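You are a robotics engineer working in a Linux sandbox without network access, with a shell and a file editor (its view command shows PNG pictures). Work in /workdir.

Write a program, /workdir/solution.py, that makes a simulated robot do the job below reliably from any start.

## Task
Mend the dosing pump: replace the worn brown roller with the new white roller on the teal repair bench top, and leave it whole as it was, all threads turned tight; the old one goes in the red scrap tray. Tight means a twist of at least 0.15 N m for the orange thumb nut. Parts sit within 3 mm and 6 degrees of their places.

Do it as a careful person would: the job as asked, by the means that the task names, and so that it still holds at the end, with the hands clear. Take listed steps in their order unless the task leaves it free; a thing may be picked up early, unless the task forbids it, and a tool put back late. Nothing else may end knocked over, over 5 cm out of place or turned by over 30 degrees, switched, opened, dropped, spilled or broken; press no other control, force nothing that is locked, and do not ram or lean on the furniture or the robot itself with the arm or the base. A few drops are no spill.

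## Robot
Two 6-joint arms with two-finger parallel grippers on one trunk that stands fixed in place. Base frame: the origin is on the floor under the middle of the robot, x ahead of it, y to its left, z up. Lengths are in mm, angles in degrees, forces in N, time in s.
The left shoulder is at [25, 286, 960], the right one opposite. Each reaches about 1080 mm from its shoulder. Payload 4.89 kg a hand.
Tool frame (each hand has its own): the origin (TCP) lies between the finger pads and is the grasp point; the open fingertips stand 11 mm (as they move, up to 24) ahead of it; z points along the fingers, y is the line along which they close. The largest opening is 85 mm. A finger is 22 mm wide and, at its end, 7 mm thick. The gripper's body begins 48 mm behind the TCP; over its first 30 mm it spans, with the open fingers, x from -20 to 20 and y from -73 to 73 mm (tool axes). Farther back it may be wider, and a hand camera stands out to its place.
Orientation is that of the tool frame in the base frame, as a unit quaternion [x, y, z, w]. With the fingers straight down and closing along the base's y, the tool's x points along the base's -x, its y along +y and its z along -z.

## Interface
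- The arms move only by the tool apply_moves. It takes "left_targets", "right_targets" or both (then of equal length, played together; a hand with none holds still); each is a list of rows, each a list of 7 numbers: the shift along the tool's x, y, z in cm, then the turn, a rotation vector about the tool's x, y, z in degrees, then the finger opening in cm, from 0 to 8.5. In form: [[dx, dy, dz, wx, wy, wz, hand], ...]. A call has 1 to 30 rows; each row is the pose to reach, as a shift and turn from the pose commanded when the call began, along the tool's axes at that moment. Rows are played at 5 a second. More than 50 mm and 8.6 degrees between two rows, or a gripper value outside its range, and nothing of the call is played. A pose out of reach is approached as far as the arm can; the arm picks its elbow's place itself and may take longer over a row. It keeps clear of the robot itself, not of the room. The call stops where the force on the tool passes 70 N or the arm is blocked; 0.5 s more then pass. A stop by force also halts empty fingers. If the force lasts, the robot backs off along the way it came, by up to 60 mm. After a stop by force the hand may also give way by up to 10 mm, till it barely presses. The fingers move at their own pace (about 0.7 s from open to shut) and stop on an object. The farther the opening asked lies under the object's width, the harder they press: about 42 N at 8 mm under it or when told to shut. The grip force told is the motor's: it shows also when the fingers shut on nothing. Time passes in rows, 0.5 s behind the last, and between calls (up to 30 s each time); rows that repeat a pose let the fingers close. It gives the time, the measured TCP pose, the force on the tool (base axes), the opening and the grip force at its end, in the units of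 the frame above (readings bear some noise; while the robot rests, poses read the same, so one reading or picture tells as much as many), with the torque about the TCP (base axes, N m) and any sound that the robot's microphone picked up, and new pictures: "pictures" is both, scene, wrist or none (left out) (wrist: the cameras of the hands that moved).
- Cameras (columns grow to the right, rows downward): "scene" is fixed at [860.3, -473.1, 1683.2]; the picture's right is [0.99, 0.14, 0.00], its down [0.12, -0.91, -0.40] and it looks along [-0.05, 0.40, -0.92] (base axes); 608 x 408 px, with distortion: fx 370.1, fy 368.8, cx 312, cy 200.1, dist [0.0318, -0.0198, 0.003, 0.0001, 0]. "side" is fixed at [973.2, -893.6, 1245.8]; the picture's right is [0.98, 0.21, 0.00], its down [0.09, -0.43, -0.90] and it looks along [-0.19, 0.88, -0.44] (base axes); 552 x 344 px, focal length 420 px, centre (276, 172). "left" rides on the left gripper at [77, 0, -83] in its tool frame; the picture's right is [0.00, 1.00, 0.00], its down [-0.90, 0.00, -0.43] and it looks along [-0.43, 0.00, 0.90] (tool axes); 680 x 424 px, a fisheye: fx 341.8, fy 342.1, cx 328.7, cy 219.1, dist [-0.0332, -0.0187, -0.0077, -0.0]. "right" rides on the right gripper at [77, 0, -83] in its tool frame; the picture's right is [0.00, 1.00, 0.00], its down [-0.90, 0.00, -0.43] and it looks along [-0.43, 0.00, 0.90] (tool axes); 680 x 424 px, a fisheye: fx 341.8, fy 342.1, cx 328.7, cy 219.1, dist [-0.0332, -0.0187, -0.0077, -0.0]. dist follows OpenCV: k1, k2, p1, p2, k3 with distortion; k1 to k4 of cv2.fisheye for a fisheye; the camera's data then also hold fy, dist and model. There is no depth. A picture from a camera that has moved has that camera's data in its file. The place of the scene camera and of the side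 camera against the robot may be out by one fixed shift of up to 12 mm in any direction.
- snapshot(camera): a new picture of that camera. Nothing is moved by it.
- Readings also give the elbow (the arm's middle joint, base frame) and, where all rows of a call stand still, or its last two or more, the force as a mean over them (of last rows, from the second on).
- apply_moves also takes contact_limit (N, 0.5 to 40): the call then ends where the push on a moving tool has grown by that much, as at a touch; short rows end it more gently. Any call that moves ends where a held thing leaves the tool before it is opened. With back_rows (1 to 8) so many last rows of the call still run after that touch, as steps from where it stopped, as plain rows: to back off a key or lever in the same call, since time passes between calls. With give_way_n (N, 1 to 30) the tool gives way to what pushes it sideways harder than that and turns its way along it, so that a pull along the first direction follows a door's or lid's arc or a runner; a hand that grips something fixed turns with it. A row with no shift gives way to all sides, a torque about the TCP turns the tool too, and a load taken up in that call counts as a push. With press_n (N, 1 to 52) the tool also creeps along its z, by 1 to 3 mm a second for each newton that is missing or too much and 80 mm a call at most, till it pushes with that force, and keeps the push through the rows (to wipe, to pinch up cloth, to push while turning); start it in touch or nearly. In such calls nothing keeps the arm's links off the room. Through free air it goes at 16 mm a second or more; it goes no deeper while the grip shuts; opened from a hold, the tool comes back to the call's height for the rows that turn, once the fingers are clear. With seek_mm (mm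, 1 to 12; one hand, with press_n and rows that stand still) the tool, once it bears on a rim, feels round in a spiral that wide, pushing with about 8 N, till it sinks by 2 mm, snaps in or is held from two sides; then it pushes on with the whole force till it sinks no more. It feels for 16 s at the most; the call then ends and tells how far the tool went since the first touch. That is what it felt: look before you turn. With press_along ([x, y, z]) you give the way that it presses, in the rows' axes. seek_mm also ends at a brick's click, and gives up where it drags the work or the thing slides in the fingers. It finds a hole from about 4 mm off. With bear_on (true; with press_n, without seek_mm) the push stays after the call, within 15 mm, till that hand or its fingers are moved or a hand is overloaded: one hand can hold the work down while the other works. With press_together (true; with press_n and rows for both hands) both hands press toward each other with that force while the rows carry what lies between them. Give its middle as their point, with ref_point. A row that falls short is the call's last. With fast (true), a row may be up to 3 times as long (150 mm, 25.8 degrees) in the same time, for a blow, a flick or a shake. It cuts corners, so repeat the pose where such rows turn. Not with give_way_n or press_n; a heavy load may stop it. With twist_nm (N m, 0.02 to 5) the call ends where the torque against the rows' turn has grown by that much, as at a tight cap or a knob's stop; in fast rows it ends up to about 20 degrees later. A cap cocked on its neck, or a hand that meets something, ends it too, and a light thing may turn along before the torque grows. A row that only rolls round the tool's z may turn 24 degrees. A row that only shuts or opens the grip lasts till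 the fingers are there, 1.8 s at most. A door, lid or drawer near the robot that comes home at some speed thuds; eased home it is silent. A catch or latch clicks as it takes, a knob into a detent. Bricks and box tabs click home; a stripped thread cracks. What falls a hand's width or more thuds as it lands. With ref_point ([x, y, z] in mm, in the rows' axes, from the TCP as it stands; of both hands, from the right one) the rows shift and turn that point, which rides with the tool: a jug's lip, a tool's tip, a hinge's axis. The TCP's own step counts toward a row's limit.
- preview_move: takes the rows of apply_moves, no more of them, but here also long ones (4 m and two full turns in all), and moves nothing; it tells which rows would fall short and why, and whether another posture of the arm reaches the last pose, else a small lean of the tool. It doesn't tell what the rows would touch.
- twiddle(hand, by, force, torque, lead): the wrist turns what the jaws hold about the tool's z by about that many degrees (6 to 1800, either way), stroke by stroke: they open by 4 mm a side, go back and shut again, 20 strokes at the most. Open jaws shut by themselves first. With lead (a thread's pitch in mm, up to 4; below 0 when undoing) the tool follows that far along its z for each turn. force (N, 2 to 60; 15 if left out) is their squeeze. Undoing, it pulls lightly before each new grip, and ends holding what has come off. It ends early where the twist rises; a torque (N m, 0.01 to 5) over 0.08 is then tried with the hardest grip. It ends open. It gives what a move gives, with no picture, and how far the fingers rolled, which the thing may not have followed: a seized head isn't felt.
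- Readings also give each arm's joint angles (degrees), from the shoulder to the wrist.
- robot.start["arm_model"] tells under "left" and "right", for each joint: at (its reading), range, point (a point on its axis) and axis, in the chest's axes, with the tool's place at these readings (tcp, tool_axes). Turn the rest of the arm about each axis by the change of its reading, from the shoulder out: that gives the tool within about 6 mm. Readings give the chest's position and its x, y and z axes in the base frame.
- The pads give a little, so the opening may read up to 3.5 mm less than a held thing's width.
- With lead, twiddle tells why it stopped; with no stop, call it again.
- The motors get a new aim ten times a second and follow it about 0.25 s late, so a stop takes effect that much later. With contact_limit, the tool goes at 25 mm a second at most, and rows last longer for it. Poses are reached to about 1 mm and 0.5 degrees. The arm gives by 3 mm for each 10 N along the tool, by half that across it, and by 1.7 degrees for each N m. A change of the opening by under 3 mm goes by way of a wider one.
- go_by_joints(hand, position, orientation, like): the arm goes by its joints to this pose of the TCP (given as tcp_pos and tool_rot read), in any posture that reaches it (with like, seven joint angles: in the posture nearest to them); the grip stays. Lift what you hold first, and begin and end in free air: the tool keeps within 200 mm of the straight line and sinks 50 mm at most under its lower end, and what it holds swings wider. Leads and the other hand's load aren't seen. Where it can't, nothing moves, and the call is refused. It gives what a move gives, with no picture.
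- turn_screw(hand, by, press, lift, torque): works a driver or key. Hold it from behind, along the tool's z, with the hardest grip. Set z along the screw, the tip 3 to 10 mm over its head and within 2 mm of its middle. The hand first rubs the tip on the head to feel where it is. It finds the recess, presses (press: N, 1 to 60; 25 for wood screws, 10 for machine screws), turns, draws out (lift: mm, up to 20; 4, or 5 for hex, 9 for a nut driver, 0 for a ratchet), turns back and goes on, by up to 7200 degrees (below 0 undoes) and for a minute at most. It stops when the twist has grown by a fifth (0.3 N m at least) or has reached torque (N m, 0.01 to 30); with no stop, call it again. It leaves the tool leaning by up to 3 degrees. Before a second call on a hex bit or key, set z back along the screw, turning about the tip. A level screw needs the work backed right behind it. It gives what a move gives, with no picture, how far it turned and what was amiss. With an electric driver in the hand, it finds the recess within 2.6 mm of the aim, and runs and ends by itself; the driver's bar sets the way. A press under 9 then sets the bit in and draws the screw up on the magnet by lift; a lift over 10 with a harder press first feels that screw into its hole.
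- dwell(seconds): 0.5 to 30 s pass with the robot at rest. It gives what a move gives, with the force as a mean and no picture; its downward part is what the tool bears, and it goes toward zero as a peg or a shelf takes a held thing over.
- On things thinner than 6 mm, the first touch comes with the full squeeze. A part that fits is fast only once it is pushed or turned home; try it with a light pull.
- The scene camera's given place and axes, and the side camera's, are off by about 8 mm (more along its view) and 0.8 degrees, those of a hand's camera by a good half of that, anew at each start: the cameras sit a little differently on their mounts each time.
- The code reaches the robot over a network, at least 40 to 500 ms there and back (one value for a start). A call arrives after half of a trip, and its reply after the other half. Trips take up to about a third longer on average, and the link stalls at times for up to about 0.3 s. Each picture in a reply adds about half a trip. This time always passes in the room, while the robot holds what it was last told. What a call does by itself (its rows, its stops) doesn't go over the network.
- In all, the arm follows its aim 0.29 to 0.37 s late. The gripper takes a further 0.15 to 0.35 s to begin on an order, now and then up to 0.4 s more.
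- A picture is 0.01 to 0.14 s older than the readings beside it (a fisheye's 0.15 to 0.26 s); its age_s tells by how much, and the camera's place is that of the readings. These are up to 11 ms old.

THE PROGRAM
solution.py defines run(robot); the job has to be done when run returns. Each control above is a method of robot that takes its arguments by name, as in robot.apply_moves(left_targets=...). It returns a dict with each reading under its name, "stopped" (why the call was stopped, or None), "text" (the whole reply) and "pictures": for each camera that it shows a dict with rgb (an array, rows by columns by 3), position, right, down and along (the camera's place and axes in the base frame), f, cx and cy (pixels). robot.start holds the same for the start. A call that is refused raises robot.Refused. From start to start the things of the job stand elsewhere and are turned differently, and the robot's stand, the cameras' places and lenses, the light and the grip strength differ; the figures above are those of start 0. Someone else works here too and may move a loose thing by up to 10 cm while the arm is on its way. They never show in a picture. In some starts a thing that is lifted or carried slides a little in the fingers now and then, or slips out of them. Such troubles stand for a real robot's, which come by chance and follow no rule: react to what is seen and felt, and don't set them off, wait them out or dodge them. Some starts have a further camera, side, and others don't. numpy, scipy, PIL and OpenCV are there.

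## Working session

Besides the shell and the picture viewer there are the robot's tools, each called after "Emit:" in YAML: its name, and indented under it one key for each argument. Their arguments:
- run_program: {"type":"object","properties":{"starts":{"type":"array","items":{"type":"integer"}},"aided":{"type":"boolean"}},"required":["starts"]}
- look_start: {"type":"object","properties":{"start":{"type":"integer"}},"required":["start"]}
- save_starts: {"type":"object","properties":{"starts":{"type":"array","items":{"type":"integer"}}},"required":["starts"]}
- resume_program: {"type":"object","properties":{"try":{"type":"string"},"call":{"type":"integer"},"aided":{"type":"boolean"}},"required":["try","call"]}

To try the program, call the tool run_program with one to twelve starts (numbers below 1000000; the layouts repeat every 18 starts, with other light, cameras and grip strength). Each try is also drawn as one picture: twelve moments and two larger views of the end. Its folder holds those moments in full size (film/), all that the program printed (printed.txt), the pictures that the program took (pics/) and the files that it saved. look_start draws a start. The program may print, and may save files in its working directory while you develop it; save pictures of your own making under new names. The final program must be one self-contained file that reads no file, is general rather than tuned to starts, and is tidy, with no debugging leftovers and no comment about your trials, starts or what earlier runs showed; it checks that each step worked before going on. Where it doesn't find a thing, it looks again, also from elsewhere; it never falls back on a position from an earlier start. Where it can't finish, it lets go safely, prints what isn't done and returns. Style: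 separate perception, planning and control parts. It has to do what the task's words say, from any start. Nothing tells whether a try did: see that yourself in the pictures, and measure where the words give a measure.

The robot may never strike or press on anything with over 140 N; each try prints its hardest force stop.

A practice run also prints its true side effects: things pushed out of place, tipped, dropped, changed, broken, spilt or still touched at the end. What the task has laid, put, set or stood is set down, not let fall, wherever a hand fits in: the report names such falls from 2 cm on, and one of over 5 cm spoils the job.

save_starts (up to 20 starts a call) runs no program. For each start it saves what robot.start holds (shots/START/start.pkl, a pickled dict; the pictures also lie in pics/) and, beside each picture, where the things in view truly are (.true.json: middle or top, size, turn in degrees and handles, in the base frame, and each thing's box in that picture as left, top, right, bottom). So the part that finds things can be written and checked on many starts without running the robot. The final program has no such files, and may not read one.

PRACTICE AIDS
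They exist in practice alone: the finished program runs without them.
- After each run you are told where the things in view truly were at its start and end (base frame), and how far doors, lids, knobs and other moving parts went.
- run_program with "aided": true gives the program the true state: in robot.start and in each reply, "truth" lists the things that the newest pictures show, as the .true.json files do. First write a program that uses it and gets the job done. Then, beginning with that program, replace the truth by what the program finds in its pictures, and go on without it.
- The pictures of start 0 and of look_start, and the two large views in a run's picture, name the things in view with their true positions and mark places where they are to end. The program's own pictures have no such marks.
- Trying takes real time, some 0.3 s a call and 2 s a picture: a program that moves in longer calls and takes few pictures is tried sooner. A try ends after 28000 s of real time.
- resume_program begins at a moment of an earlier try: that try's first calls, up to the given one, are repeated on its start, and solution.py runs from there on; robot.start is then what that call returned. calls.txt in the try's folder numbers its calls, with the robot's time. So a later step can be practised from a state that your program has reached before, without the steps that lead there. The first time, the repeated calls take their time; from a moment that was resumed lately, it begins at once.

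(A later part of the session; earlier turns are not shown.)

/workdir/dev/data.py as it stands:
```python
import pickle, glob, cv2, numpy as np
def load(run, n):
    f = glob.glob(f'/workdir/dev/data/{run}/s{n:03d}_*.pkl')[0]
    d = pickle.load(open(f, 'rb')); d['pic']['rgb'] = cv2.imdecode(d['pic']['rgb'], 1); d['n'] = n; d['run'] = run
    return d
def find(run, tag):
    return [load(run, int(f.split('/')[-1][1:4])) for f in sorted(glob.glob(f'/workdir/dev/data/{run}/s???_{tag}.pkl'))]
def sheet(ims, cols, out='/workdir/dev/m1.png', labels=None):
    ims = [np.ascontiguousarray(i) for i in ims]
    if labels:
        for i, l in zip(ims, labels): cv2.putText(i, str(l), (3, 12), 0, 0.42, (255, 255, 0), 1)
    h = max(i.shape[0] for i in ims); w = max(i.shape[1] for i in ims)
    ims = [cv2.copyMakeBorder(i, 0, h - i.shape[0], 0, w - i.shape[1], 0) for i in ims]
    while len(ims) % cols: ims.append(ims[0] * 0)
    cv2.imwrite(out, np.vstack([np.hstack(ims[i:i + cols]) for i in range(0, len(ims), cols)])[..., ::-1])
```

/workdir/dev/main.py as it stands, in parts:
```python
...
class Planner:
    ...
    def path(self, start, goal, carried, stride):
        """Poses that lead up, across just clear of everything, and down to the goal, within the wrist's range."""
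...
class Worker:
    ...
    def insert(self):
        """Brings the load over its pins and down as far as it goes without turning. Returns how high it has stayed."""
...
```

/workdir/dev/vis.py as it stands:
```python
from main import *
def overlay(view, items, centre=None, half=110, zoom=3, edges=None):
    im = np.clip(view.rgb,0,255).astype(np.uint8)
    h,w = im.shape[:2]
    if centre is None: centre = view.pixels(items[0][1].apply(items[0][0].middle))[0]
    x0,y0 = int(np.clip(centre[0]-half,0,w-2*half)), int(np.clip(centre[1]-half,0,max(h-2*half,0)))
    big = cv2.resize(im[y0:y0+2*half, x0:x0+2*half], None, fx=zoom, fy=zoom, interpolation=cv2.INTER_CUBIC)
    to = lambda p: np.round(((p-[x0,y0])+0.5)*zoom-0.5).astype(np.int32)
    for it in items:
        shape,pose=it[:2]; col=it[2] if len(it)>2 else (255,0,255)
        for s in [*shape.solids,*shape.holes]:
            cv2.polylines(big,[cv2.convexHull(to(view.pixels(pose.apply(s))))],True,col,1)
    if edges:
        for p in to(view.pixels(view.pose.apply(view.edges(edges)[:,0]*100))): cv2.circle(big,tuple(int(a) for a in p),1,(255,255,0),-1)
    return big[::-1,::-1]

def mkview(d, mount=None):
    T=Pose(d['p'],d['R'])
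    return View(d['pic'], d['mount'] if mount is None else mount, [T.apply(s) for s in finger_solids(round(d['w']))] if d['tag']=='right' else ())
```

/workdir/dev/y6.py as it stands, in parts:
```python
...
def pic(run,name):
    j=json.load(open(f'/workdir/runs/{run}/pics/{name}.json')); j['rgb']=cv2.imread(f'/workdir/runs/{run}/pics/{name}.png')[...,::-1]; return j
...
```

```bash
cd /workdir; cat dev/src/4_control.py; cat dev/harness.py; cat dev/mk.sh
```

```text
# ======================================================================================================================
# Control: moves of the arm, and the skills built on them
# ======================================================================================================================

# The torque at which a nut is felt to seat, the one aimed at, and the least accepted if the pads slip before that.
SEATING_TORQUE, AIMED_TORQUE, ENOUGH_TORQUE = 0.12, 0.33, 0.24
NUT_OPENING = 36
WRIST_PLAY = 0.6


class Unfinished(Exception):
    """A step can't be done."""


class Setback(Exception):
    """A step has failed in a way that another attempt may mend."""


def retried(action, times):
    """Calls action(number of the attempt) until it gets through without a setback."""
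    for number in range(times):
        try:
            return action(number)
        except Setback as setback:
            if number == times - 1:
                raise Unfinished(setback) from setback
            print(f'Trying again: {setback}.')


class Arm:
    """One arm. Every move is worked out from the pose last measured, so each one also corrects the one before."""

    def __init__(self, robot, side):
        self.robot, self.side = robot, side
        self.bias, self._looks, self._idle_twist = np.zeros(3), [], 0.0
        self.opening = min(robot.start[f'{side}_width'], FULL_OPENING)
        self._note(robot.start)

    def _note(self, reply):
        axes = Rotation.from_quat(reply[f'{self.side}_tool_rot']).as_matrix()
        self._reading = Pose(reply[f'{self.side}_tcp_pos'], axes)
        self.width, self.roll = reply[f'{self.side}_width'], reply[f'{self.side}_joint angles'][-1]
        self.twist = reply[f'{self.side}_torque'][2] - self._idle_twist
        if self.opening > 0:
            self._idle_twist += 0.1 * self.twist
        return bool(reply['stopped'])

    @property
    def pose(self):
        return Pose(self._reading.p + self.bias, self._reading.R)

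    def _play(self, steps, **options):
        """Plays poses given in the tool frame. True if the call was stopped."""
        rows = [[*map(float, step.p / 10), *map(float, rotation_vector(step.R)), self.opening / 10] for step in steps]
        return self._note(self.robot.apply_moves(**{f'{self.side}_targets': rows}, **options))

    def follow(self, poses, stride=30, **options):
        """Moves through the poses in rows of at most the stride. True if it was stopped on the way."""
        rows = []
        for a, b in zip([self.pose, *poses], poses):
            count = 1 + int(max(length(b.p - a.p) / stride, a.turn_to(b) / 8) - 1e-6)
            rows += [a.toward(b, share) for share in np.linspace(0, 1, count + 1)[1:]]
        for first in range(0, len(rows), 27):
            batch = rows[first:first + 27]
            if first:
                batch.insert(0, self.pose.toward(batch[0], 0.5))
            if length(batch[0].p - self.pose.p) > 48 or self.pose.turn_to(batch[0]) > 8.5:
                return True
            if self._play([self.pose.inverse() * pose for pose in batch], **options):
                return True
        return False

    def feel(self, goal, limit, stride=1.5):
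        """Creeps toward the goal. True if it touched something. A turn within the wrist's play is left out."""
        if self.pose.turn_to(goal) < WRIST_PLAY:
            goal = Pose(goal.p + (goal.axis - self.pose.axis) * fingertip(self.width), self.pose.R)
        return self.follow([goal], stride, contact_limit=limit)

    def grip(self, opening):
        self.opening = float(np.clip(opening, 0, FULL_OPENING))
        self._play([Pose()])

    def let_go(self, opening):
        """Opens the fingers and draws them up clear of what they were round."""
        self.grip(opening)
        self.follow([self.pose.raised(30)], 12)

    def spin(self, angle, pivot=(0, 0, 0), pitch=0.0, step=23.9, **options):
        """Rolls about the tool's z through the pivot, along a thread of that pitch. True if it was stopped."""
        angles = np.linspace(0, angle, 2 + int(abs(angle) / step))[1:]
        steps = [Pose(pivot).raised(pitch * a / 360).spun(a) * Pose(pivot).inverse() for a in angles]
        return self._play(steps, **options)

    def press(self, **options):
        """Pushes straight down with a light, steady force."""
        self._play([Pose()] * 4, press_n=8, press_along=[float(v) for v in -self.pose.R[2]], **options)

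    def seek(self):
        """Presses, and feels round for the hole or pin below."""
        self.press(seek_mm=4)

    def look(self, mount):
        """A picture from the hand at rest. The camera's stated place is steadier than the TCP's, and corrects it."""
        self._note(self.robot.dwell(seconds=0.5))
        fingers = [self.pose.apply(solid) for solid in finger_solids(round(self.width))]
        view = View(self.robot.snapshot(camera=self.side)['pictures'][self.side], mount, fingers)
        self._looks.append((self._reading, view.stated))
        self.bias = reading_bias(self._looks)
        return view


class Worker:
    """The skills of the job. Each checks its own result, and raises Setback or Unfinished if it has failed."""

    def __init__(self, robot):
        self.robot, self.arm = robot, Arm(robot, 'right')
        self.kinematics = Kinematics(robot.start, 'right')
        self.mount, self.scene, self.just_found = np.zeros(6), None, None
        self.load = self.held = self.held_width = None

    # Moving and looking

    def planner(self, without=None):
        return Planner(self.kinematics, self.scene, without)

    def check_load(self):
        """Raises Setback if the part has left the fingers."""
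        if self.load and self.arm.width < self.held_width / 2:
            part, self.load = self.load, None
            part.lose(self.arm.pose * self.held)
            raise Setback(f'the {part.name} slipped out of the fingers')

    def travel(self, goal, opening=None):
        arm = self.arm
        carried = [*finger_solids(round(arm.width))]
        if self.load:
            carried.append(self.held.apply(self.load.shape.points))
        elif opening is not None:
            arm.opening = min(opening, FULL_OPENING)
            carried += finger_solids(round(arm.opening))
        stride = 22 if self.load else 32
        for _ in range(3):
            stopped = arm.follow(self.planner().path(arm.pose, goal, carried, stride), stride + 3)
            self.check_load()
            if stopped:
                arm.follow([arm.pose.raised(30)])
            elif length(arm.pose.p - goal.p) < 4 and arm.pose.turn_to(goal) < 1.5:
                return
        raise Setback('the hand could not get where it was going')

    def look(self):
        view = self.arm.look(self.mount)
        self.check_load()
        if self.scene:
            self.scene.bench.add_view(view)
        return view

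    def look_from(self, tool):
        self.travel(tool, FULL_OPENING)
        return self.look()

    def fixed_view(self, camera='scene'):
        return View(self.robot.snapshot(camera=camera)['pictures'][camera])

    def overview(self, point):
        """Pictures of a wide stretch of bench around the point, one after the other."""
        return (self.look_from(tool) for tool in self.planner().viewpoints(point, 190))

    def watch_pump(self, view):
        """Follows the pump in that view and returns how far it has moved. Raises Setback if it had to be sought."""
        before = self.scene.pump.pose
        if self.scene.track_pump(view):
            return length(self.scene.pump.pose.p - before.p)
        self.arm.follow([self.arm.pose.raised(50)])
        if not any(self.scene.find_pump(view) for view in self.overview(before.p + 40 * Z)):
            raise Unfinished('the pump is out of sight')
        raise Setback('the pump was not where it had been')

    def examine_rotor(self, reading):
        """Takes a reading of the rotor, from one side after the other until it succeeds."""
        def attempt(number):
            tools = self.planner().viewpoints(self.scene.pump.pose.p + DISC_SEAT * Z, 70)
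            if not tools:
                raise Unfinished('the rotor is out of reach')
            view = self.look_from(tools[number % len(tools)])
            self.watch_pump(view)
            if not reading(view):
                raise Setback('the rotor did not show what was looked for')

        retried(attempt, 4)

    # Getting to know the bench

    def survey(self):
        """Finds the pump, the tray and the new roller, and maps the bench."""
        self.withdraw_left_arm()
        views = retried(lambda _: self.locate_pump(), 3)
        scene = self.scene
        if not any(scene.find_tray(view) for view in reversed(views)):
            self.search_tray()
        spots = [point for view in views for point in scene.spots(scene.new_roller, view)]
        scene.new_roller.lose(Pose(next(filter(scene.plausible, spots), scene.pump.pose.p)))
        self.search(scene.new_roller)

    def withdraw_left_arm(self):
        """Draws the idle hand back in front of its own shoulder, where it is in nobody's way."""
        left = Arm(self.robot, 'left')
        home = Pose(Kinematics(self.robot.start, 'left').shoulder + (420, 10, 120), left.pose.R)
        left.follow([left.pose.raised(max(0, home.p[2] - left.pose.p[2])), home], 40)

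    def first_views(self):
        """Ever more pictures in which the pump may show: from the fixed cameras, then from a sweep of the hand."""
        yield self.fixed_view()
        if 'side' in self.robot.start['pictures']:
            yield self.fixed_view('side')
        for heading in (0, -25, 25, 50):
            point = self.kinematics.shoulder + turned(Z, heading) @ (560, 0, 130)
            self.arm.follow([Pose(point, pointing_down(heading, 15))])
            yield self.look()
            yield self.fixed_view()

    def locate_pump(self):
        """Closes in on the pump and calibrates the hand camera on it. Returns the two widest views."""
        first, rough = first_with_pump(self.first_views())
        if rough is None:
            raise Setback('the pump is nowhere to be seen')
        self.scene = Scene(rough)
        self.scene.bench.add_view(first)
        self.scene.find_tray(first)
        high, near = first_with_pump(self.overview(rough.p + 50 * Z))
        if near is None:
            raise Setback('the hand camera does not find the pump')
        self.scene.place_pump(near)
        views = [high, *map(self.look_from, self.planner().calibration_poses())]
        mount, pump, misfit = calibrate(views, near, self.scene.pump_outline())
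        if len(views) < 5 or misfit > 0.8:
            raise Setback('the hand camera could not be calibrated on the pump')
        self.mount, self.scene = mount, Scene(pump)
        first.pose = Pose(first.pose.p + pump.p - rough.p, first.pose.R)
        for view in (first, *views):
            self.scene.bench.add_view(view)
        return first, high

    def search_tray(self):
        scene = self.scene
        stations = ([scene.tray.pose.p] if scene.tray.pose else []) + self.planner().ring_of_stations()
        if not any(scene.find_tray(view) for station in stations for view in self.overview(station)):
            raise Unfinished('the scrap tray is nowhere to be seen')

    def stations(self, part):
        """Where to look for a part: where it was last, where the fixed camera shows its like, then all round."""
        scene, last = self.scene, part.last_seen.p
        yield np.r_[last[:2], scene.bench.level + (50 if scene.over_pump(last) else 12)]
        spots = filter(scene.plausible, scene.spots(part, self.fixed_view()))
        yield from sorted(spots, key=lambda point: length(point - last))[:3]
        yield scene.pump.pose.p + 50 * Z
        yield from self.planner().ring_of_stations()

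    def search(self, part):
        """Finds a lost part in whatever pose it has come to rest."""
        self.just_found = part
        if part is self.scene.new_roller and self.feel_for(part):
            return
        for station in self.stations(part):
            for _ in range(3):
                views = [self.look_from(tool) for tool in self.planner().viewpoints(station, 70)]
                pose = self.scene.recognise(part, views) if len(views) == 2 else None
                if pose is None:
                    break
                middle = pose.apply(part.shape.middle)
                if length(middle - station) < 50:
                    return self.scene.note_found(part, pose)
                station = middle
        raise Unfinished(f'the {part.name} is nowhere to be seen')

    def height_above_seat(self, part):
        """Presses on a part's seat with a fingertip either side of what stands up through it. None if it is empty."""
        pump, shape = self.scene.pump.pose, part.shape
        top = self.scene.seat_of(part).apply(shape.points[:, 2].max() * Z)
        opening, heading = (30, pump.yaw + 90) if shape is COVER else (8, bearing(pump.p - top))
        tool = Pose(top + fingertip(opening) * Z, pointing_down(heading))
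        self.travel(tool.raised(shape.entry + 15), opening)
        self.arm.feel(tool.raised(-4), 6)
        height = self.arm.pose.p[2] - tool.p[2]
        self.arm.follow([tool.raised(shape.entry + 15)], 12)
        return height if height > -2.5 else None

    def feel_for(self, part):
        """A white roller hardly shows in the pump, so one lost over its seat is felt for. True if it is there."""
        if not part.seat or length((part.last_seen.p - self.scene.seat_of(part).p)[:2]) > 25:
            return False
        height = self.height_above_seat(part)
        if height is not None:
            self.scene.mount(part, height if height > 2 else 0)
        return height is not None

    @staticmethod
    def lose_track(part, why):
        part.lose(part.pose)
        raise Setback(f'the {part.name} {why}')

    def persist(self, part, attempt, done):
        """Makes attempts with the part until done() holds, finding it again whenever it has been lost."""
        def until_done(_):
            for _ in range(3):
                if self.load is None and part.pose is None:
                    self.search(part)
                if self.load is None and done():
                    return
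                attempt()
            raise Setback(f'the {part.name} is not where it should be')

        retried(until_done, 12)

    # Picking up and setting down

    def descend(self, goal, limit=6):
        """Comes down onto the goal in stages, each correcting the last. True if something was in the way."""
        for height, stride in ((9, 5), (3, 3), (0, 2)):
            if self.arm.pose.p[2] > goal.p[2] + height + 1 and self.arm.feel(goal.raised(height), limit, stride):
                return self.arm.pose.p[2] > goal.p[2] + 2.5
        return False

    def take(self, part, tool, opening, squarely=True):
        """Looks once more, grips the part and lifts it free. A part just found may be hidden in that last look."""
< truncated lines 326-451 >
...dth / 2))

    def take_off_disc(self):
        self.examine_rotor(self.scene.measure_rotor)
        self.take_off(self.scene.disc)

    def scrap_worn_roller(self):
        """Tells the worn roller from the sound ones and sets it down in the tray."""
        scene, placed = self.scene, []
        self.examine_rotor(scene.identify_worn_roller)
        part = scene.worn_roller

        def attempt():
            if self.load is None:
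                as_it_lies = partial(Planner.in_tray, tilts=[0 if part.pose.tilt < 45 else 90])
                self.fetch(part, as_it_lies, Planner.in_tray)
            tool, expected = self.planner().in_tray(part, self.held), scene.tray.pose.p
            if tool is None:
                raise Unfinished('the tray is out of reach')
            self.travel(tool.raised(36))
            if not scene.find_tray(self.look()):
                self.search_tray()
            if length(scene.tray.pose.p - expected) > 8:
                raise Setback('the tray was not where it had been')
            if self.lower(tool) > 14:
                self.lift(25)
                raise Setback('something was in the way in the tray')
            self.release(spare=10)
            placed.append(True)
            if not scene.shows_in_tray(part, self.look()):
                self.lose_track(part, 'did not show in the tray')

        self.persist(part, attempt, lambda: placed and scene.in_tray(part.middle))

    # Putting it together

    def put_on(self, part):
        """Moves a part from the bench onto its seat in the pump, and makes sure that it is home."""
        home = []

        def attempt():
            if not part.mounted:
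                if self.load is None:
                    self.fetch(part, Planner.on_seat)
                rise = self.insert()
                if part.shape is NUT:
                    rise = self.start_thread()
                self.release(spare=9)
                self.scene.mount(part, rise if rise > 1.5 else 0)
            if part.shape is NUT:
                self.tighten(part)
            elif part.shape is DISC:
                self.check_seated(part)
            elif part.rise:
                self.press_home(part)
            self.scene.mount(part)
            home.append(True)

        self.persist(part, attempt, lambda: home)

    def check_grip(self, view):
        """Takes the load's new place in the fingers if it has clearly slid there. The pump would mask a pale load."""
        if self.load.shape.colour is PALE and self.scene.over_pump(self.arm.pose.p):
            return
        held, score = in_hand(self.load.shape, self.held, self.arm.pose, view)
        least_turn = 2.5 if self.load.shape is DISC else 5
        if score > 0.85 and (length(held.p - self.held.p) > 3 or self.held.turn_to(held) > least_turn):
            self.held = held

    def insert(self):
        """Brings the load over its pins and down as far as it goes without turning. Returns how high it has stayed."""
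        arm, part, shape = self.arm, self.load, self.load.shape

        def seated():
            choices = (self.planner().on_seat(part, self.held, slack) for slack in (0, 2))
            return next(filter(None, choices), None) or self.start_afresh('did not sit well in the fingers')

        def creep():
            arm.feel(arm.pose.raised(bottom - 3 - arm.pose.p[2]), 4)

        self.check_grip(self.look())
        self.travel(seated().raised(shape.entry + 12))
        view = self.look()
        if self.watch_pump(view) > 5:
            raise Setback('the pump had moved')
        self.check_grip(view)
        tool = seated()
        bottom = tool.p[2] + (THREAD_LENGTH if shape is NUT else 0)
        self.descend(tool.raised(shape.entry + 2), limit=4)
        for push in (creep, arm.press, creep, arm.seek):
            self.check_load()
            if arm.pose.p[2] > bottom + 1.5:
                push()
        self.check_load()
        height = arm.pose.p[2] - bottom
        if not -3 < height < max(2.5, shape.entry - 12):
            self.lift(shape.entry + 8 - height)
            self.start_afresh('did not go onto its seat')
        return height

    def check_seated(self, part):
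        view = self.look()
        self.watch_pump(view)
        if not self.scene.shows_seated(part, view):
            self.lose_track(part, 'did not show on its seat')

    def press_home(self, part):
        height = self.height_above_seat(part)
        if height is None:
            self.lose_track(part, 'was not on its seat')
        if height > 2:
            self.scene.mount(part, height)
            self.take_off(part)
            raise Setback(f'the {part.name} did not go down onto its seat')

    # Threads

    def reach_round(self, nut, roll):
        """Lowers the open fingers round a nut on its stud, with the wrist at that roll."""
        def tool():
            height = np.mean(NUT.band) - NUT.depth + fingertip(NUT.width)
            return self.kinematics.with_roll(nut.pose.p + height * Z, -Z, roll)

        self.travel(tool().raised(25), NUT_OPENING)
        self.watch_pump(self.look())
        if self.descend(tool()):
            self.arm.let_go(NUT_OPENING)
            self.lose_track(nut, 'was not where it had been')

    def regrip(self, nut, roll):
        """Turns the wrist to that roll with the fingers open round the nut, and grips it."""
        arm = self.arm
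        if abs(roll - arm.roll) > 5:
            arm.grip(NUT_OPENING)
            arm.spin(roll - arm.roll)
        arm.grip(0)
        if abs(arm.width - NUT.width) > 3:
            arm.let_go(NUT_OPENING)
            self.lose_track(nut, 'could not be gripped')

    def stroke(self, nut, way, **options):
        """Turns a nut on (way 1) or off (way -1) through the wrist's whole range. True if the turn was stopped."""
        self.regrip(nut, -way * WRIST_RANGE)
        before = self.arm.roll
        stopped = self.arm.spin(way * WRIST_RANGE - before, pitch=THREAD_PITCH, **options)
        advance = THREAD_PITCH * (self.arm.roll - before) / 360
        self.scene.mount(nut, np.clip(nut.rise - advance, 0, THREAD_LENGTH + 1))
        return stopped

    def comes_off(self):
        """A light pull on the gripped nut. True if it followed."""
        start = self.arm.pose.p[2]
        self.arm.feel(self.arm.pose.raised(5), 4)
        return self.arm.pose.p[2] - start > 2.5 or self.arm.width < NUT.width / 2

    def unscrew(self, nut):
        """Undoes the nut, stroke by stroke, and ends holding it clear of the stud."""
        self.reach_round(nut, WRIST_RANGE)
        for _ in range(12):
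            self.stroke(nut, -1)
            held = self.arm.pose.inverse() * nut.pose
            if nut.rise > THREAD_LENGTH - 0.2 and self.comes_off():
                self.hold(nut, held)
                return self.lift(NUT.entry - 3)
        raise Unfinished(f'the {nut.name} does not come off')

    def start_thread(self):
        """Turns the held nut on its stud so that a light pull no longer lifts it. Returns how far up it still is."""
        arm, before = self.arm, self.arm.roll
        arm.press()
        arm.spin(WRIST_RANGE - before, self.held.apply(NUT_TOP * Z) * (1, 1, 0), THREAD_PITCH, twist_nm=SEATING_TORQUE)
        advance = THREAD_PITCH * (arm.roll - before) / 360
        if self.comes_off():
            self.lift(NUT.entry)
            self.start_afresh('did not catch the thread')
        return THREAD_LENGTH - advance

    def tighten(self, nut):
        """Runs the nut down its stud, pulls it tight and lets go."""
        self.reach_round(nut, -WRIST_RANGE)
        tight = any(self.stroke(nut, 1, twist_nm=SEATING_TORQUE) and self.pull_tight(nut) for _ in range(10))
        self.arm.let_go(NUT_OPENING)
        if not tight:
            raise Unfinished(f'the {nut.name} does not come tight')

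    def pull_tight(self, nut):
        """Turns the gripped nut on in small steps. False if the torque doesn't build up."""
        arm, torques = self.arm, []
        if arm.roll > WRIST_RANGE - 80:
            self.regrip(nut, 0)
        while len(torques) < 12 and max(torques, default=0) < AIMED_TORQUE:
            arm.spin(6, step=2.1)
            torques.append(arm.twist)
        return max(torques) >= AIMED_TORQUE or sorted(torques)[-2] >= ENOUGH_TORQUE

    # Leaving

    def stand_back(self):
        """Sets down whatever is still held and takes the hand clear of the bench."""
        arm = self.arm
        with suppress(Setback, Unfinished):
            if self.load:
                self.park()
        if self.load:
            arm.feel(arm.pose.raised(-150), 3, 5)
            self.load = None
        if arm.opening == 0:
            arm.let_go(arm.width + 10)
        if self.scene:
            arm.follow([arm.pose.raised(40)])
            home = self.kinematics.shoulder + turned(Z, self.kinematics.outward(arm.pose.p)) @ (620, 0, 0)
            home[2] = self.scene.bench.level + 300
            self.travel(self.kinematics.with_roll(home, -Z, arm.roll), FULL_OPENING)




# ---- development harness ----
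import pickle as _pickle, time as _time, functools as _ft, traceback as _tb
_LOG = []
_STATE = {'n': 0, 'truth': None, 'worker': None, 't': 0}
def _log(*a):
    with open('log.txt', 'a') as f: print(*a, file=f)
def _r(v, n=1): return np.round(np.asarray(v, float), n).tolist()
_print = print
def print(*a, **k):
    _print(*a, **k) if not k and not str(a[0]).startswith('Next') else _print(*a, **k) if k else None
    if str(a[0]).startswith('Stopped'): _log(_tb.format_exc()[-1500:])
    if not k: _log('##', _STATE['n'], f"t={_STATE['t']}", *a)
_NAMES = {'thumb nut': 'orange thumb nut', 'cover': 'clear pump cover', 'rotor disc': 'blue rotor disc', 'worn roller': 'worn brown roller', 'white roller': 'white roller'}
def _compare():
    w, t = _STATE['worker'], _STATE['truth']
    if not t or not w or not w.scene: return
    _STATE['truth'] = None
    out = []
    for part in w.scene.parts:
        pose = w.arm.pose * w.held if part is w.load else part.pose
        name = next((v for k, v in _NAMES.items() if part.name.endswith(k)), None)
        c = [x for x in t if x['name'] == name]
        if pose is None or not c: continue
        mid = pose.apply(part.shape.middle + (0.5 * Z if part.shape is NUT else 0))
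        x = min(c, key=lambda x: length(mid - x['centre']))
        if length(mid - x['centre']) > 60 or (part is not w.load and length((mid - w.arm.pose.p)[:2]) > 45): continue
        out.append(f"{'HELD ' if part is w.load else ''}{part.name} err {_r(mid - x['centre'])} yaw {wrapped(pose.yaw - x['yaw'], part.shape.symmetry or 1e-3):.1f} tilt {pose.tilt:.1f}/{x['tilt']}")
    _log('      ~', '; '.join(out), '| pump', _r(w.scene.pump.pose.p), round(w.scene.pump.pose.yaw, 2), 'bias', _r(w.arm.bias, 2))
class _Proxy:
    def __init__(s, robot): s._robot, s.start, s.Refused = robot, robot.start, robot.Refused
    def __getattr__(s, name):
        def call(**kw):
            if name != 'snapshot': _compare()
            _HOOK(s, name, kw)
            _STATE['n'] += 1
            opts = {k: (_r(v, 2) if k == 'press_along' else v) for k, v in kw.items() if not k.endswith('targets')}
            rows = kw.get('right_targets') or kw.get('left_targets')
            try: r = getattr(s._robot, name)(**kw)
            except s.Refused as e:
                _log(_STATE['n'], 'REFUSED', name, e, rows and _r(rows, 2)); raise
            if name == 'snapshot':
                t = r.get('truth'); _STATE['truth'] = t['things'] if isinstance(t, dict) else t
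                _STATE['pics'] = _STATE.get('pics', 0) + 1
                pic = dict(r['pictures'][kw['camera']]); pic['rgb'] = cv2.imencode('.png', pic['rgb'])[1]
                w = _STATE['worker']
                _pickle.dump(dict(tag=kw['camera'], pic=pic, truth=_STATE['truth'], p=w.arm.pose.p, R=w.arm.pose.R, w=w.arm.width, mount=w.mount, pump=w.scene and (w.scene.pump.pose.p, w.scene.pump.pose.R)), open(f"s{_STATE['n']:03d}_{kw['camera']}.pkl", 'wb'))
                _log(_STATE['n'], 'snapshot', kw['camera'])
            else:
                _STATE['t'] = r['t']
                _log(_STATE['n'], f"t={r['t']}", name[:5], (len(rows), _r(rows[-1], 2)) if rows else '', opts or '', '->', r['right_tcp_pos'], 'J7', r['right_joint angles'][-1], 'w', r['right_width'], 'F', r['right_contact_force'], 'T', r['right_torque'], ('STOP ' + r['stopped'][:110]) if r['stopped'] else '', *[l[:200] for l in r['text'].split('\n') if l.startswith(('sound', 'heard', 'note', 'seek'))])
            return r
        return call
def _HOOK(proxy, name, kw): pass
def _traced(cls, name):
    f = getattr(cls, name)
    @_ft.wraps(f)
    def g(self, *a, **k):
        _log('  >', name, *[getattr(x, 'name', None) or (_r(x.p) if isinstance(x, Pose) else round(x, 2) if isinstance(x, (int, float)) else '') for x in a])
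        t0 = _time.process_time(); out = f(self, *a, **k)
        if name in ('grasp', 'pinch', 'drag', 'lower', 'recognise', 'confirm', 'track_pump', 'twist', 'insert', 'find_tray', 'pull_tight', 'comes_off', 'find_pump', 'height_above_seat'):
            _log('  <', name, (_r(out.p), _r(out.axis, 2)) if isinstance(out, Pose) else (_r(out[0].p), _r(out[0].axis, 2), _r(out[1])) if isinstance(out, tuple) else out, f'cpu {_time.process_time() - t0:.1f}')
        return out
    setattr(cls, name, g)
for _c, _ns in ((Worker, 'search take park insert lift lower release stroke reach_round pull_tight press_home check_grip take_off put_on scrap_worn_roller comes_off start_thread check_seated height_above_seat'), (Planner, 'grasp pinch drag'), (Scene, 'recognise confirm track_pump find_tray find_pump'), (Arm, 'twist')):
    for _n in _ns.split():
        if hasattr(_c, _n): _traced(_c, _n)
_calibrate, _in_hand, _match = calibrate, in_hand, match
def calibrate(*a):
    out = _calibrate(*a); _log('  calibrate', len(a[0]), _r(out[0], 2), _r(out[1].p, 2), round(out[1].yaw, 2), round(out[2], 2)); _print('cal', _r(out[0], 2), _r(out[1].p, 2), round(out[1].yaw, 2), round(out[2], 2)); return out
def in_hand(shape, held, tool, view):
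    out = _in_hand(shape, held, tool, view); _log('    in_hand', _r(out[0].p - held.p), _r(rotation_vector(out[0].R @ held.R.T))); return out
def match(*a):
    out = _match(*a); _log('    match', a[0].colour.hues, round(out, 2)); return out
_init, _run = Worker.__init__, run
def _init2(self, robot): _STATE['worker'] = self; _init(self, robot)
Worker.__init__ = _init2
def run(robot):
    t0 = _time.time()
    try: _run(_Proxy(robot))
    except Exception: _log(_tb.format_exc()); _print(_tb.format_exc()[-900:])
    _print('calls', _STATE['n'], 'pics', _STATE.get('pics'), 'sim', _STATE['t'], 'wall', round(_time.time() - t0), 'cpu', round(_time.process_time()))
#!/bin/sh
# mk.sh [extra files]: builds solution.py with the logging harness
cd /workdir/dev; ./b.sh; cat main.py harness.py "$@" > /workdir/solution.py
```

```bash
cd /workdir; sed -n 326,452p dev/src/4_control.py; cat dev/y6.py | head -40; ls runs/028_start4001/pics | head -200 | tr '\n' ' '
```

```text
        arm, scene, shape, planned = self.arm, self.scene, part.shape, part.pose
        self.travel(tool.raised(28), opening)
        view = self.look()
        if part.mounted:
            self.watch_pump(view)
        elif not scene.confirm(part, view) and part is not self.just_found:
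            self.lose_track(part, 'was not where it had been')
        blocked = self.descend(part.pose * planned.inverse() * tool)
        if not blocked:
            arm.grip(0)
        if blocked or arm.width < 6 or (squarely and abs(arm.width - shape.width) > 4):
            arm.let_go(opening)
            if part.mounted and blocked:
                raise Setback(f'the fingers did not get round the {part.name}')
            self.lose_track(part, 'could not be gripped')
        if not part.mounted and part.pose.tilt < 1:
            scene.confirm(part, self.look())
        self.hold(part, arm.pose.inverse() * part.pose)
        self.lift(shape.entry + 5)

    def hold(self, part, held):
        """Notes the part as the hand's load. The fingers have centred it between them."""
        held.p[1] -= held.apply(np.mean(part.shape.band) * Z)[1]
        self.load, self.held, self.held_width, self.just_found = part, held, self.arm.width, None
        part.pose, part.mounted = None, False

    def lift(self, height):
        goal = self.arm.pose.raised(height)
        for limit in (8, 12, 16):
            touched = self.arm.feel(goal, limit, 4)
            self.check_load()
            if not touched:
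                return
        part = self.load
        self.release()
        self.lose_track(part, 'did not come free')

    def release(self, spare=12):
        """Lets go of the load where it is."""
        part, arm = self.load, self.arm
        part.pose, self.load = arm.pose * self.held, None
        arm.let_go(arm.width + spare)

    def lower(self, tool):
        """Lowers the load until it is borne. Returns how far above the planned pose that was."""
        arm = self.arm
        if not arm.feel(tool.raised(5), 3, 4):
            self.check_load()
            arm.feel(tool.raised(-10), 2.5, 1.2)
        self.check_load()
        return arm.pose.p[2] - tool.p[2]

    def park(self, tilt=0):
        """Sets the load down on bare bench, at that tilt if it can be done, and sees where it has come to rest."""
        part, planner = self.load, self.planner()
        tool = planner.on_bench(part, self.held, tilt) or planner.on_bench(part, self.held, None)
        if tool is None:
            raise Unfinished(f'there is no room for the {part.name}')
        self.travel(tool.raised(22))
        height = self.lower(tool)
        self.release()
        pose = part.pose
        if pose.tilt < 10 and abs(height) < 3:
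            part.pose = Pose([*pose.p[:2], self.scene.bench.level], swing(pose.axis, Z) @ pose.R)
            if self.scene.confirm(part, self.look()):
                return
        part.lose(pose)
        self.search(part)

    def start_afresh(self, why):
        """Sets the load down, to be looked at and gripped anew."""
        part = self.load
        self.park()
        self.lose_track(part, why)

    def fetch(self, part, *next_places):
        """Takes the part so that it can go on to one of the places, first rearranging it if need be."""
        for _ in range(5):
            planner = self.planner(without=part)
            for place in next_places:
                grasp = planner.grasp(part, partial(place, planner))
                if grasp:
                    return self.take(part, *grasp)
            self.rearrange(part, planner)
        raise Unfinished(f'the {part.name} can not be set up for a good grip')

    def rearrange(self, part, planner):
        """Turns a fallen part toward upright or, failing that, moves it out into the open."""
        for tilt in (0, 20, 90, 100):
            if 15 < part.pose.tilt - tilt < HIGHEST_LEAN - LOWEST_LEAN:
                grasp = planner.grasp(part, partial(planner.on_bench, tilt=tilt))
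                if grasp:
                    self.take(part, *grasp)
                    return self.park(tilt)
        drag = planner.drag(part)
        if drag:
            return self.drag(part, *drag)
        pinch = planner.pinch(part)
        if pinch is None:
            raise Unfinished(f'there is no way to grip the {part.name}')
        self.take(part, *pinch, squarely=False)
        self.park(None)

    def drag(self, part, tool, shift):
        """Presses on the part with the fingertips and slides it along the bench."""
        arm = self.arm
        self.travel(tool.raised(25), DRAG_OPENING)
        if arm.feel(tool.raised(-6), 5):
            arm.press()
            arm.follow([Pose(arm.pose.p + shift, arm.pose.R)], 3, press_n=10)
        arm.follow([arm.pose.raised(30)], 12)
        part.lose(Pose(part.pose.p + shift, part.pose.R))
        self.search(part)

    # Taking the pump apart

    def take_off(self, part):
        """Moves a part from the pump to the bench."""
        def attempt():
            if part.shape is NUT and part.mounted:
                self.unscrew(part)
            if self.load is None:
                self.fetch(part, Planner.on_bench)
            self.park()

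        self.persist(part, attempt, lambda: not self.scene.over_pump(part.middle, part.shape.width / 2))

from data import *; from vis import *
import json, sys
def pic(run,name):
    j=json.load(open(f'/workdir/runs/{run}/pics/{name}.json')); j['rgb']=cv2.imread(f'/workdir/runs/{run}/pics/{name}.png')[...,::-1]; return j
if __name__=='__main__':
    run='020_start2016'; names=sorted(f.split('/')[-1][:-4] for f in glob.glob(f'/workdir/runs/{run}/pics/*right.png'))[-9:]
    print(pic(run,names[0]).keys())
    sheet([cv2.resize(pic(run,n)['rgb'][::-1,::-1],None,fx=.62,fy=.62,interpolation=cv2.INTER_AREA) for n in names],3,labels=names)
000_left.json 000_left.png 000_right.json 000_right.png 000_scene.json 000_scene.png 000_side.json 000_side.png 002_scene.json 002_scene.png 006_right.json 006_right.png 010_right.json 010_right.png 013_right.json 013_right.png 017_right.json 017_right.png 021_right.json 021_right.png 026_right.json 026_right.png 030_right.json 030_right.png 034_right.json 034_right.png 038_right.json 038_right.png 042_right.json 042_right.png 046_right.json 046_right.png 050_right.json 050_right.png 054_right.json 054_right.png 103_right.json 103_right.png 108_right.json 108_right.png 149_right.json 149_right.png 153_right.json 153_right.png 156_right.json 156_right.png 169_right.json 169_right.png 173_right.json 173_right.png 176_right.json 176_right.png 189_right.json 189_right.png 192_right.json 192_right.png 197_right.json 197_right.png 206_right.json 206_right.png 212_right.json 212_right.png 215_right.json 215_right.png 222_right.json 222_right.png 225_right.json 225_right.png 228_right.json 228_right.png 238_right.json 238_right.png 244_right.json 244_right.png 247_right.json 247_right.png 251_right.json 251_right.png 260_right.json 260_right.png 263_right.json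 263_right.png 270_right.json 270_right.png 273_right.json 273_right.png 277_right.json 277_right.png 280_right.json 280_right.png 284_right.json 284_right.png 287_right.json 287_right.png 290_right.json 290_right.png 296_right.json 296_right.png 299_right.json 299_right.png 303_right.json 303_right.png 311_right.json 311_right.png 317_right.json 317_right.png 321_right.json 321_right.png 324_right.json 324_right.png 338_right.json 338_right.png 374_right.json 374_right.png 388_right.json 388_right.png 392_right.json 392_right.png 398_right.json 398_right.png 401_right.json 401_right.png 405_right.json 405_right.png 417_right.json 417_right.png 
```

```bash
cd /workdir; awk '{printf "%s:%s%s ", $1, $2, ($4=="apply_moves"?"":"("substr($4,1,4)")")}' runs/028_start4001/calls.txt | head -c 4500
```

```text
1:2.6 2:2.7(snap) 3:7.7 4:8.8(dwel) 5:8.9(snap) 6:12.5 7:13.7(dwel) 8:13.8(snap) 9:16.2 10:17.3(dwel) 11:17.5(snap) 12:21.7 13:22.8(dwel) 14:22.9(snap) 15:25.8 16:26.9(dwel) 17:27.0(snap) 18:33.7 19:36.0 20:37.1(dwel) 21:37.2(snap) 22:40.1 23:41.2(dwel) 24:41.3(snap) 25:45.3 26:46.4(dwel) 27:46.5(snap) 28:58.9 29:60.0(dwel) 30:60.1(snap) 31:64.1 32:65.2(dwel) 33:65.3(snap) 34:71.0 35:72.1(dwel) 36:72.2(snap) 37:76.0 38:77.2(dwel) 39:77.2(snap) 40:84.9 41:86.0(dwel) 42:86.1(snap) 43:87.9 44:89.3 45:90.5 46:91.8 47:95.6 48:97.0 49:100.8 50:102.1 51:105.9 52:107.3 53:111.0 54:112.4 55:116.2 56:117.6 57:121.3 58:122.7 59:126.5 60:127.9 61:131.7 62:133.0 63:136.9 64:139.0 65:142.8 66:144.3 67:148.1 68:149.4 69:153.3 70:154.7 71:158.5 72:160.0 73:161.4 74:168.1 75:169.9 76:171.9 77:174.0 78:175.3 79:176.4(dwel) 80:176.6(snap) 81:183.3 82:184.4 83:185.5(dwel) 84:185.6(snap) 85:187.5 86:188.7 87:189.8 88:191.4 89:195.2 90:196.5 91:200.3 92:201.9 93:205.6 94:207.8 95:211.6 96:213.2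 97:217.0 98:218.3 99:222.1 100:223.7 101:227.4 102:228.8 103:232.6 104:234.1 105:237.9 106:239.7 107:243.5 108:245.1 109:249.0 110:250.3 111:254.1 112:255.7 113:259.5 114:261.0 115:262.4 116:268.4 117:270.6 118:271.7(dwel) 119:271.8(snap) 120:275.7 121:276.8(dwel) 122:276.9(snap) 123:283.0 124:284.1(dwel) 125:284.2(snap) 126:286.1 127:287.2 128:288.4 129:290.4 130:292.6 131:295.8 132:297.6 133:299.7 134:301.2 135:302.6 136:303.7(dwel) 137:303.8(snap) 138:308.3 139:309.4(dwel) 140:309.5(snap) 141:312.2 142:313.3(dwel) 143:313.4(snap) 144:315.2 145:316.3 146:317.5 147:319.1 148:320.4 149:324.4 150:326.2 151:328.1 152:329.5 153:330.9 154:332.0(dwel) 155:332.1(snap) 156:336.0 157:337.1(dwel) 158:337.2(snap) 159:345.8 160:347.0 161:348.1(dwel) 162:348.2(snap) 163:350.0 164:351.1 165:352.3 166:353.7 167:356.5 168:363.1 169:364.3(dwel) 170:364.4(snap) 171:367.3 172:369.4 173:370.8 174:372.2 175:373.3(dwel) 176:373.4(snap) 177:378.9 178:380.0(dwel) 179:380.1(snap) 180:381.9 181:383.1 182:384.2 183:385.8 184:386.9(dwel) 185:387.0(snap) 186:389.9 187:391.1(dwel) 188:391.2(snap) 189:395.4 190:396.5(dwel) 191:396.6(snap) 192:397.9 193:399.1 194:400.3 195:406.1 196:407.5 197:408.8 198:411.8 199:412.9(dwel) 200:413.0(snap) 201:414.8 202:416.2 203:417.4 204:418.7 205:419.8(dwel) 206:419.9(snap) 207:421.5 208:422.6(dwel) 209:422.7(snap) 210:427.2 211:428.3(dwel) 212:428.4(snap) 213:430.2 214:431.6 215:432.9 216:434.8 217:436.3 218:438.1 219:439.5 220:440.6(dwel) 221:440.7(snap) 222:445.6 223:446.7(dwel) 224:446.8(snap) 225:448.5 226:449.9 227:451.1 228:453.3 229:454.4(dwel) 230:454.5(snap) 231:456.9 232:457.9(dwel) 233:458.0(snap) 234:461.1 235:468.2 236:469.3(dwel) 237:469.4(snap) 238:473.2 239:474.3(dwel) 240:474.4(snap) 241:480.0 242:481.1(dwel) 243:481.2(snap) 244:485.2 245:486.3(dwel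) 246:486.4(snap) 247:489.8 248:490.9(dwel) 249:491.0(snap) 250:493.0 251:494.1 252:495.3 253:497.6 254:498.7(dwel) 255:498.8(snap) 256:501.2 257:502.5(dwel) 258:502.6(snap) 259:506.2 260:507.3(dwel) 261:507.4(snap) 262:509.4 263:510.5 264:515.0 265:516.5 266:517.9 267:521.9 268:523.0(dwel) 269:523.1(snap) 270:524.9 271:526.0 272:527.2 273:528.8 274:529.9(dwel) 275:530.0(snap) 276:531.9 277:533.0(dwel) 278:533.1(snap) 279:539.8 280:540.9(dwel) 281:541.0(snap) 282:542.5 283:543.7 284:544.9 285:546.9 286:548.5 287:552.1 288:553.6 289:555.0 290:556.4 291:563.0 292:568.8 293:569.9(dwel) 294:570.0(snap) 295:571.9 296:573.2 297:574.4 298:575.8 299:579.6 300:580.8 301:584.5 302:585.9 303:589.7 304:591.5 305:595.3 306:596.6 307:600.5 308:601.9 309:605.6 310:607.2 311:611.0 312:613.0 313:616.8 314:618.4 315:622.2 316:623.5 317:627.3 318:628.7 319:631.1 320:632.5 321:633.9 322:635.2 323:636.6 324:638.0 325:639.4 326:647.0 327:648.1(dwel) 328:648.2(snap) 329:650.0 330:651.2 331:652.3 332:654.6 333:656.3 334:663.1 335:664.5 336:666.3 337:668.3 338:669.6 339:671.0 340:672.1(dwel) 341:672.2(snap) 342:679.1 343:680.6 344:681.7(dwel) 345:681.9(snap) 346:683.6 347:685.0 348:686.1 349:687.7 350:688.8(dwel) 351:688.9(snap) 352:690.8 353:691.9(dwel) 354:692.0(snap) 355:698.0 356:699.1(dwel) 357:699.2(snap) 358:701.4 359:702.7 360:704.9 361:706.5 362:710.2 363:711.8 364:713.2 365:714.5 366:721.3 367:727.0 368:728.1(dwel) 369:728.2(snap) 370:730.1 371:731.5 372:732.6 373:734.2 374:738.0 375:739.3 376:743.1 377:744.5 378:748.2 379:749.6 380:753.4 381:754.8 382:758.5 383:759.9 384:763.7 385:765.0 386:768.8 387:770.2 388:774.0 389:775.3 390:779.1 391:780.5 392:784.2 393:785.6 394:788.0 395:789.3 396:791.0
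```

```bash
cd /workdir/dev; grep -n "def sheet" -A14 vis.py data.py | head -30; cat > /tmp/s1.py <<'E'
import sys; sys.path.insert(0,'/workdir/dev')
from y6 import *
run='028_start4001'; names=[f'{n:03d}_right' for n in (108,149,153,156,169,173,284,287,290,296,299,303)]
sheet([cv2.resize(pic(run,n)['rgb'][::-1,::-1],None,fx=.62,fy=.62,interpolation=cv2.INTER_AREA) for n in names],3,labels=names)
E
python3 /tmp/s1.py
```

```text
data.py:8:def sheet(ims, cols, out='/workdir/dev/m1.png', labels=None):
data.py-9-    ims = [np.ascontiguousarray(i) for i in ims]
data.py-10-    if labels:
data.py-11-        for i, l in zip(ims, labels): cv2.putText(i, str(l), (3, 12), 0, 0.42, (255, 255, 0), 1)
data.py-12-    h = max(i.shape[0] for i in ims); w = max(i.shape[1] for i in ims)
data.py-13-    ims = [cv2.copyMakeBorder(i, 0, h - i.shape[0], 0, w - i.shape[1], 0) for i in ims]
data.py-14-    while len(ims) % cols: ims.append(ims[0] * 0)
data.py-15-    cv2.imwrite(out, np.vstack([np.hstack(ims[i:i + cols]) for i in range(0, len(ims), cols)])[..., ::-1])
```

View /workdir/dev/m1.png

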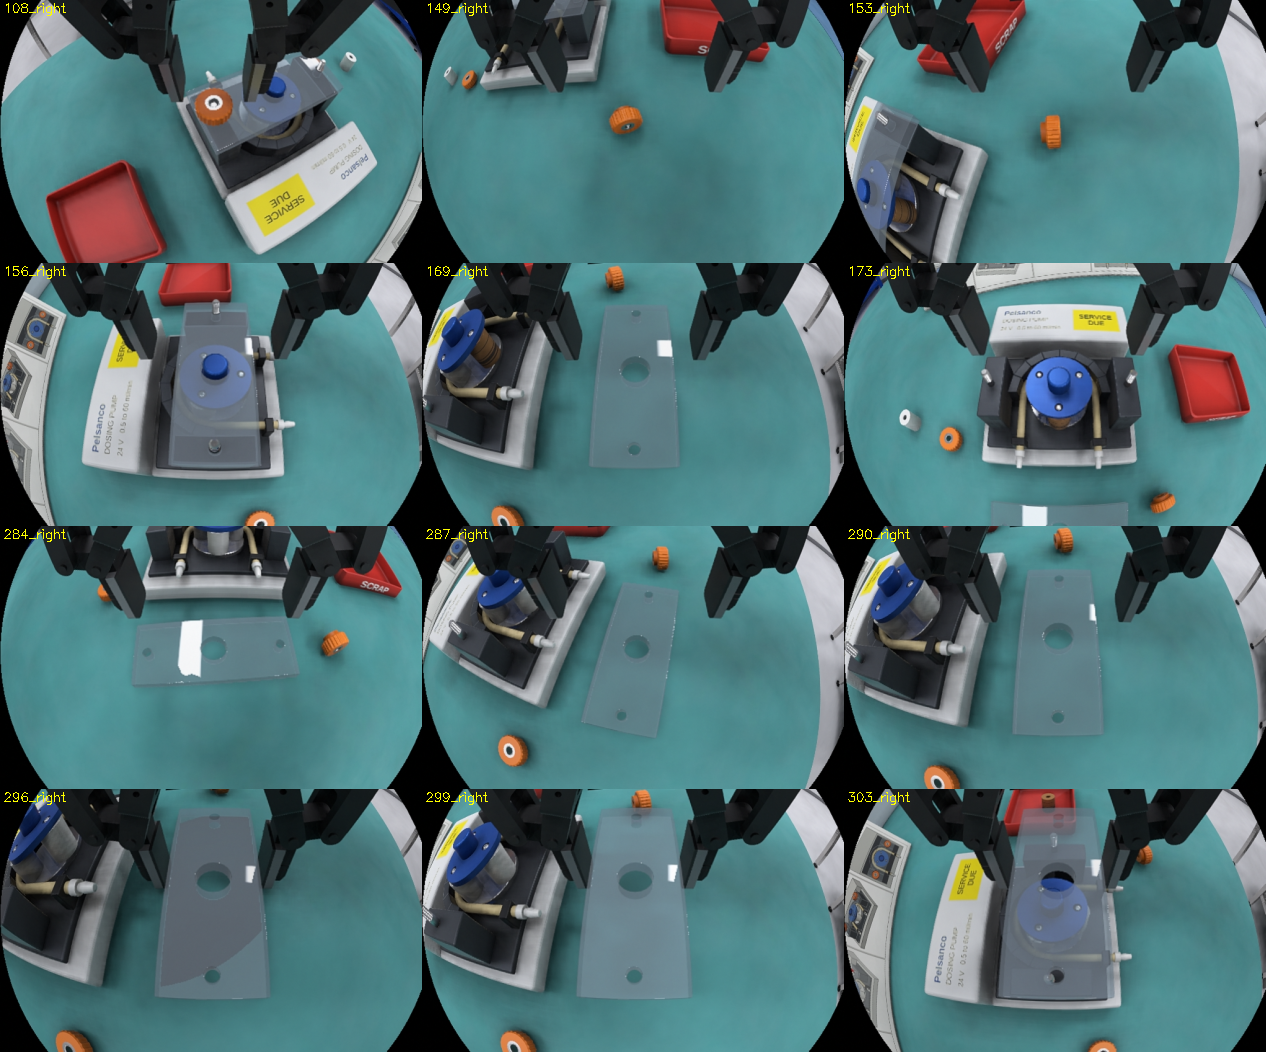

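```bash
cd /workdir/dev; cat data.py | head -8; grep -n "def track_pump" -A22 main.py; grep -n "^class View" -A30 main.py; grep -n "^def calibrate" -A25 main.py; grep -n "^def first_with_pump" -A12 main.py
```

```text
import pickle, glob, cv2, numpy as np
def load(run, n):
    f = glob.glob(f'/workdir/dev/data/{run}/s{n:03d}_*.pkl')[0]
    d = pickle.load(open(f, 'rb')); d['pic']['rgb'] = cv2.imdecode(d['pic']['rgb'], 1); d['n'] = n; d['run'] = run
    return d
def find(run, tag):
    return [load(run, int(f.split('/')[-1][1:4])) for f in sorted(glob.glob(f'/workdir/dev/data/{run}/s???_{tag}.pkl'))]
def sheet(ims, cols, out='/workdir/dev/m1.png', labels=None):
748:    def track_pump(self, view):
749-        """Follows the pump in a close view, as long as it is about where it was."""
750-        shape, old = self.pump_outline(), self.pump.pose
751-        rivals = [fit(shape, old, [view], gates=gates) for gates in ((4, 2.5), (14, 6, 2.5))]
752-        new = max(rivals, key=lambda pose: support(shape, pose, [view]))
753-        if support(shape, new, [view]) < 180:
754-            return False
755-        self.place_pump(old.toward(new, 0.6) if length(new.p - old.p) < 0.8 else new)
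756-        return True
757-
758-    def find_pump(self, view):
759-        """Finds the pump again by its label, in a view from high up."""
760-        shape, old = self.pump_outline(), self.pump.pose
761-        labels = [view.at_height(pixel, old.p[2] + LABEL[2]) for pixel, _ in view.blobs(YELLOW)[:4]]
762-        attitudes = [old.spun(spin).R for spin in range(0, 360, 20)]
763-        pose = best_fit(shape, [old, *(Pose(label - R @ LABEL, R) for label in labels for R in attitudes)], [view])
764-        if match(shape, pose, view) < FAIR_MATCH:
765-            return False
766-        self.place_pump(pose)
767-        return True
768-
769-    def find_tray(self, view):
770-        found = sightings(TRAY, view, self.bench.level, [])
280:class View:
281-    """A picture with its camera. For a hand camera, mount corrects its place and the fingers hide part of it."""
282-
283-    def __init__(self, picture, mount=np.zeros(6), fingers=()):
284-        self.rgb = cv2.GaussianBlur(np.asarray(picture['rgb'], np.float32), (0, 0), 0.6)
285-        self.f = picture['f']
286-        self.K = np.array([[self.f, 0, picture['cx']], [0, picture.get('fy', self.f), picture['cy']], [0, 0, 1]], float)
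287-        self.fisheye = picture.get('model') == 'fisheye'
288-        self.dist = np.array(picture.get('dist', np.zeros(5)), float)
289-        axes = np.array([picture['right'], picture['down'], picture['along']]).T
290-        self.stated = Pose(picture['position'], Rotation.from_matrix(axes).as_matrix())
291-        self.remount(mount)
292-        self.visible = ~self.silhouette(fingers)
293-        self._masks, self._edges = {}, {}
294-
295-    def remount(self, mount):
296-        self.pose = self.stated * Pose().nudged(mount)
297-
298-    def pixels(self, points):
299-        q = self.pose.inverse().apply(np.atleast_2d(points))
300-        aside = np.maximum(length(q[:, :2]), 1e-9)
301-        off_axis = np.minimum(np.arctan2(aside, q[:, 2]), 1.3 if self.fisheye else 0.9)
302-        if self.fisheye:
303-            radius = off_axis * np.polyval([*self.dist[3::-1], 1], off_axis ** 2)
304-            flat = q[:, :2] * (radius / aside)[:, None]
305-        else:
306-            k1, k2, p1, p2, k3 = self.dist
307-            x, y = (q[:, :2] * (np.tan(off_axis) / aside)[:, None]).T
308-            r2 = x * x + y * y
309-            gain = np.polyval([k3, k2, k1, 1], r2)
310-            flat = np.c_[x * gain + 2 * p1 * x * y + p2 * (r2 + 2 * x * x),
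530:def calibrate(views, pump, whole):
531-    """The hand camera's mount and the pump's pose, solved together from views taken with the hand turned and leaned."""
532-    def unpack(x):
533-        for view in views:
534-            view.remount(x[:6] * MOUNT_ERROR)
535-        pose = pump.nudged(np.r_[x[6:9] * 15, 0, 0, x[9] * 3])
536-        return [(NUT, pose * Pose((side * STUD_X, 0, NUT_SEAT))) for side in (-1, 1)] + [(whole, pose)]
537-
538-    def residuals(x):
539-        placed = unpack(x)
540-        return np.concatenate([outline_distance(*placed[i], view, rays) for view, i, rays in edges])
541-
542-    x = np.zeros(10)
543-    for gate, count in ((45, 2), (12, 2), (5, 3), (2.5, 3)):
544-        edges = [(view, i, edges_near(shape, pose, view, gate, most=200))
545-                 for i, (shape, pose) in enumerate(unpack(x)[:count]) for view in views]
546-        x = robust_solve(residuals, x, gate / 4)
547-    return x[:6] * MOUNT_ERROR, unpack(x)[-1][1], np.median(np.abs(residuals(x)))
548-
549-
550-def reading_bias(looks):
551-    """The steady error of the TCP's readings, from pairs of a reading and the hand camera's stated pose.
552-
553-    The camera's own offset turns with the hand and the error doesn't, which tells the two apart.
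554-    """
555-    trust = np.diag([0.4, 0.4, 2])
521:def first_with_pump(views):
522-    """The first of the views that shows the whole pump, and the pump's rough pose; or two Nones."""
523-    for view in views:
524-        pose = spot_pump(view)
525-        if pose:
526-            return view, pose
527-    return None, None
528-
529-
530-def calibrate(views, pump, whole):
531-    """The hand camera's mount and the pump's pose, solved together from views taken with the hand turned and leaned."""
532-    def unpack(x):
533-        for view in views:
```

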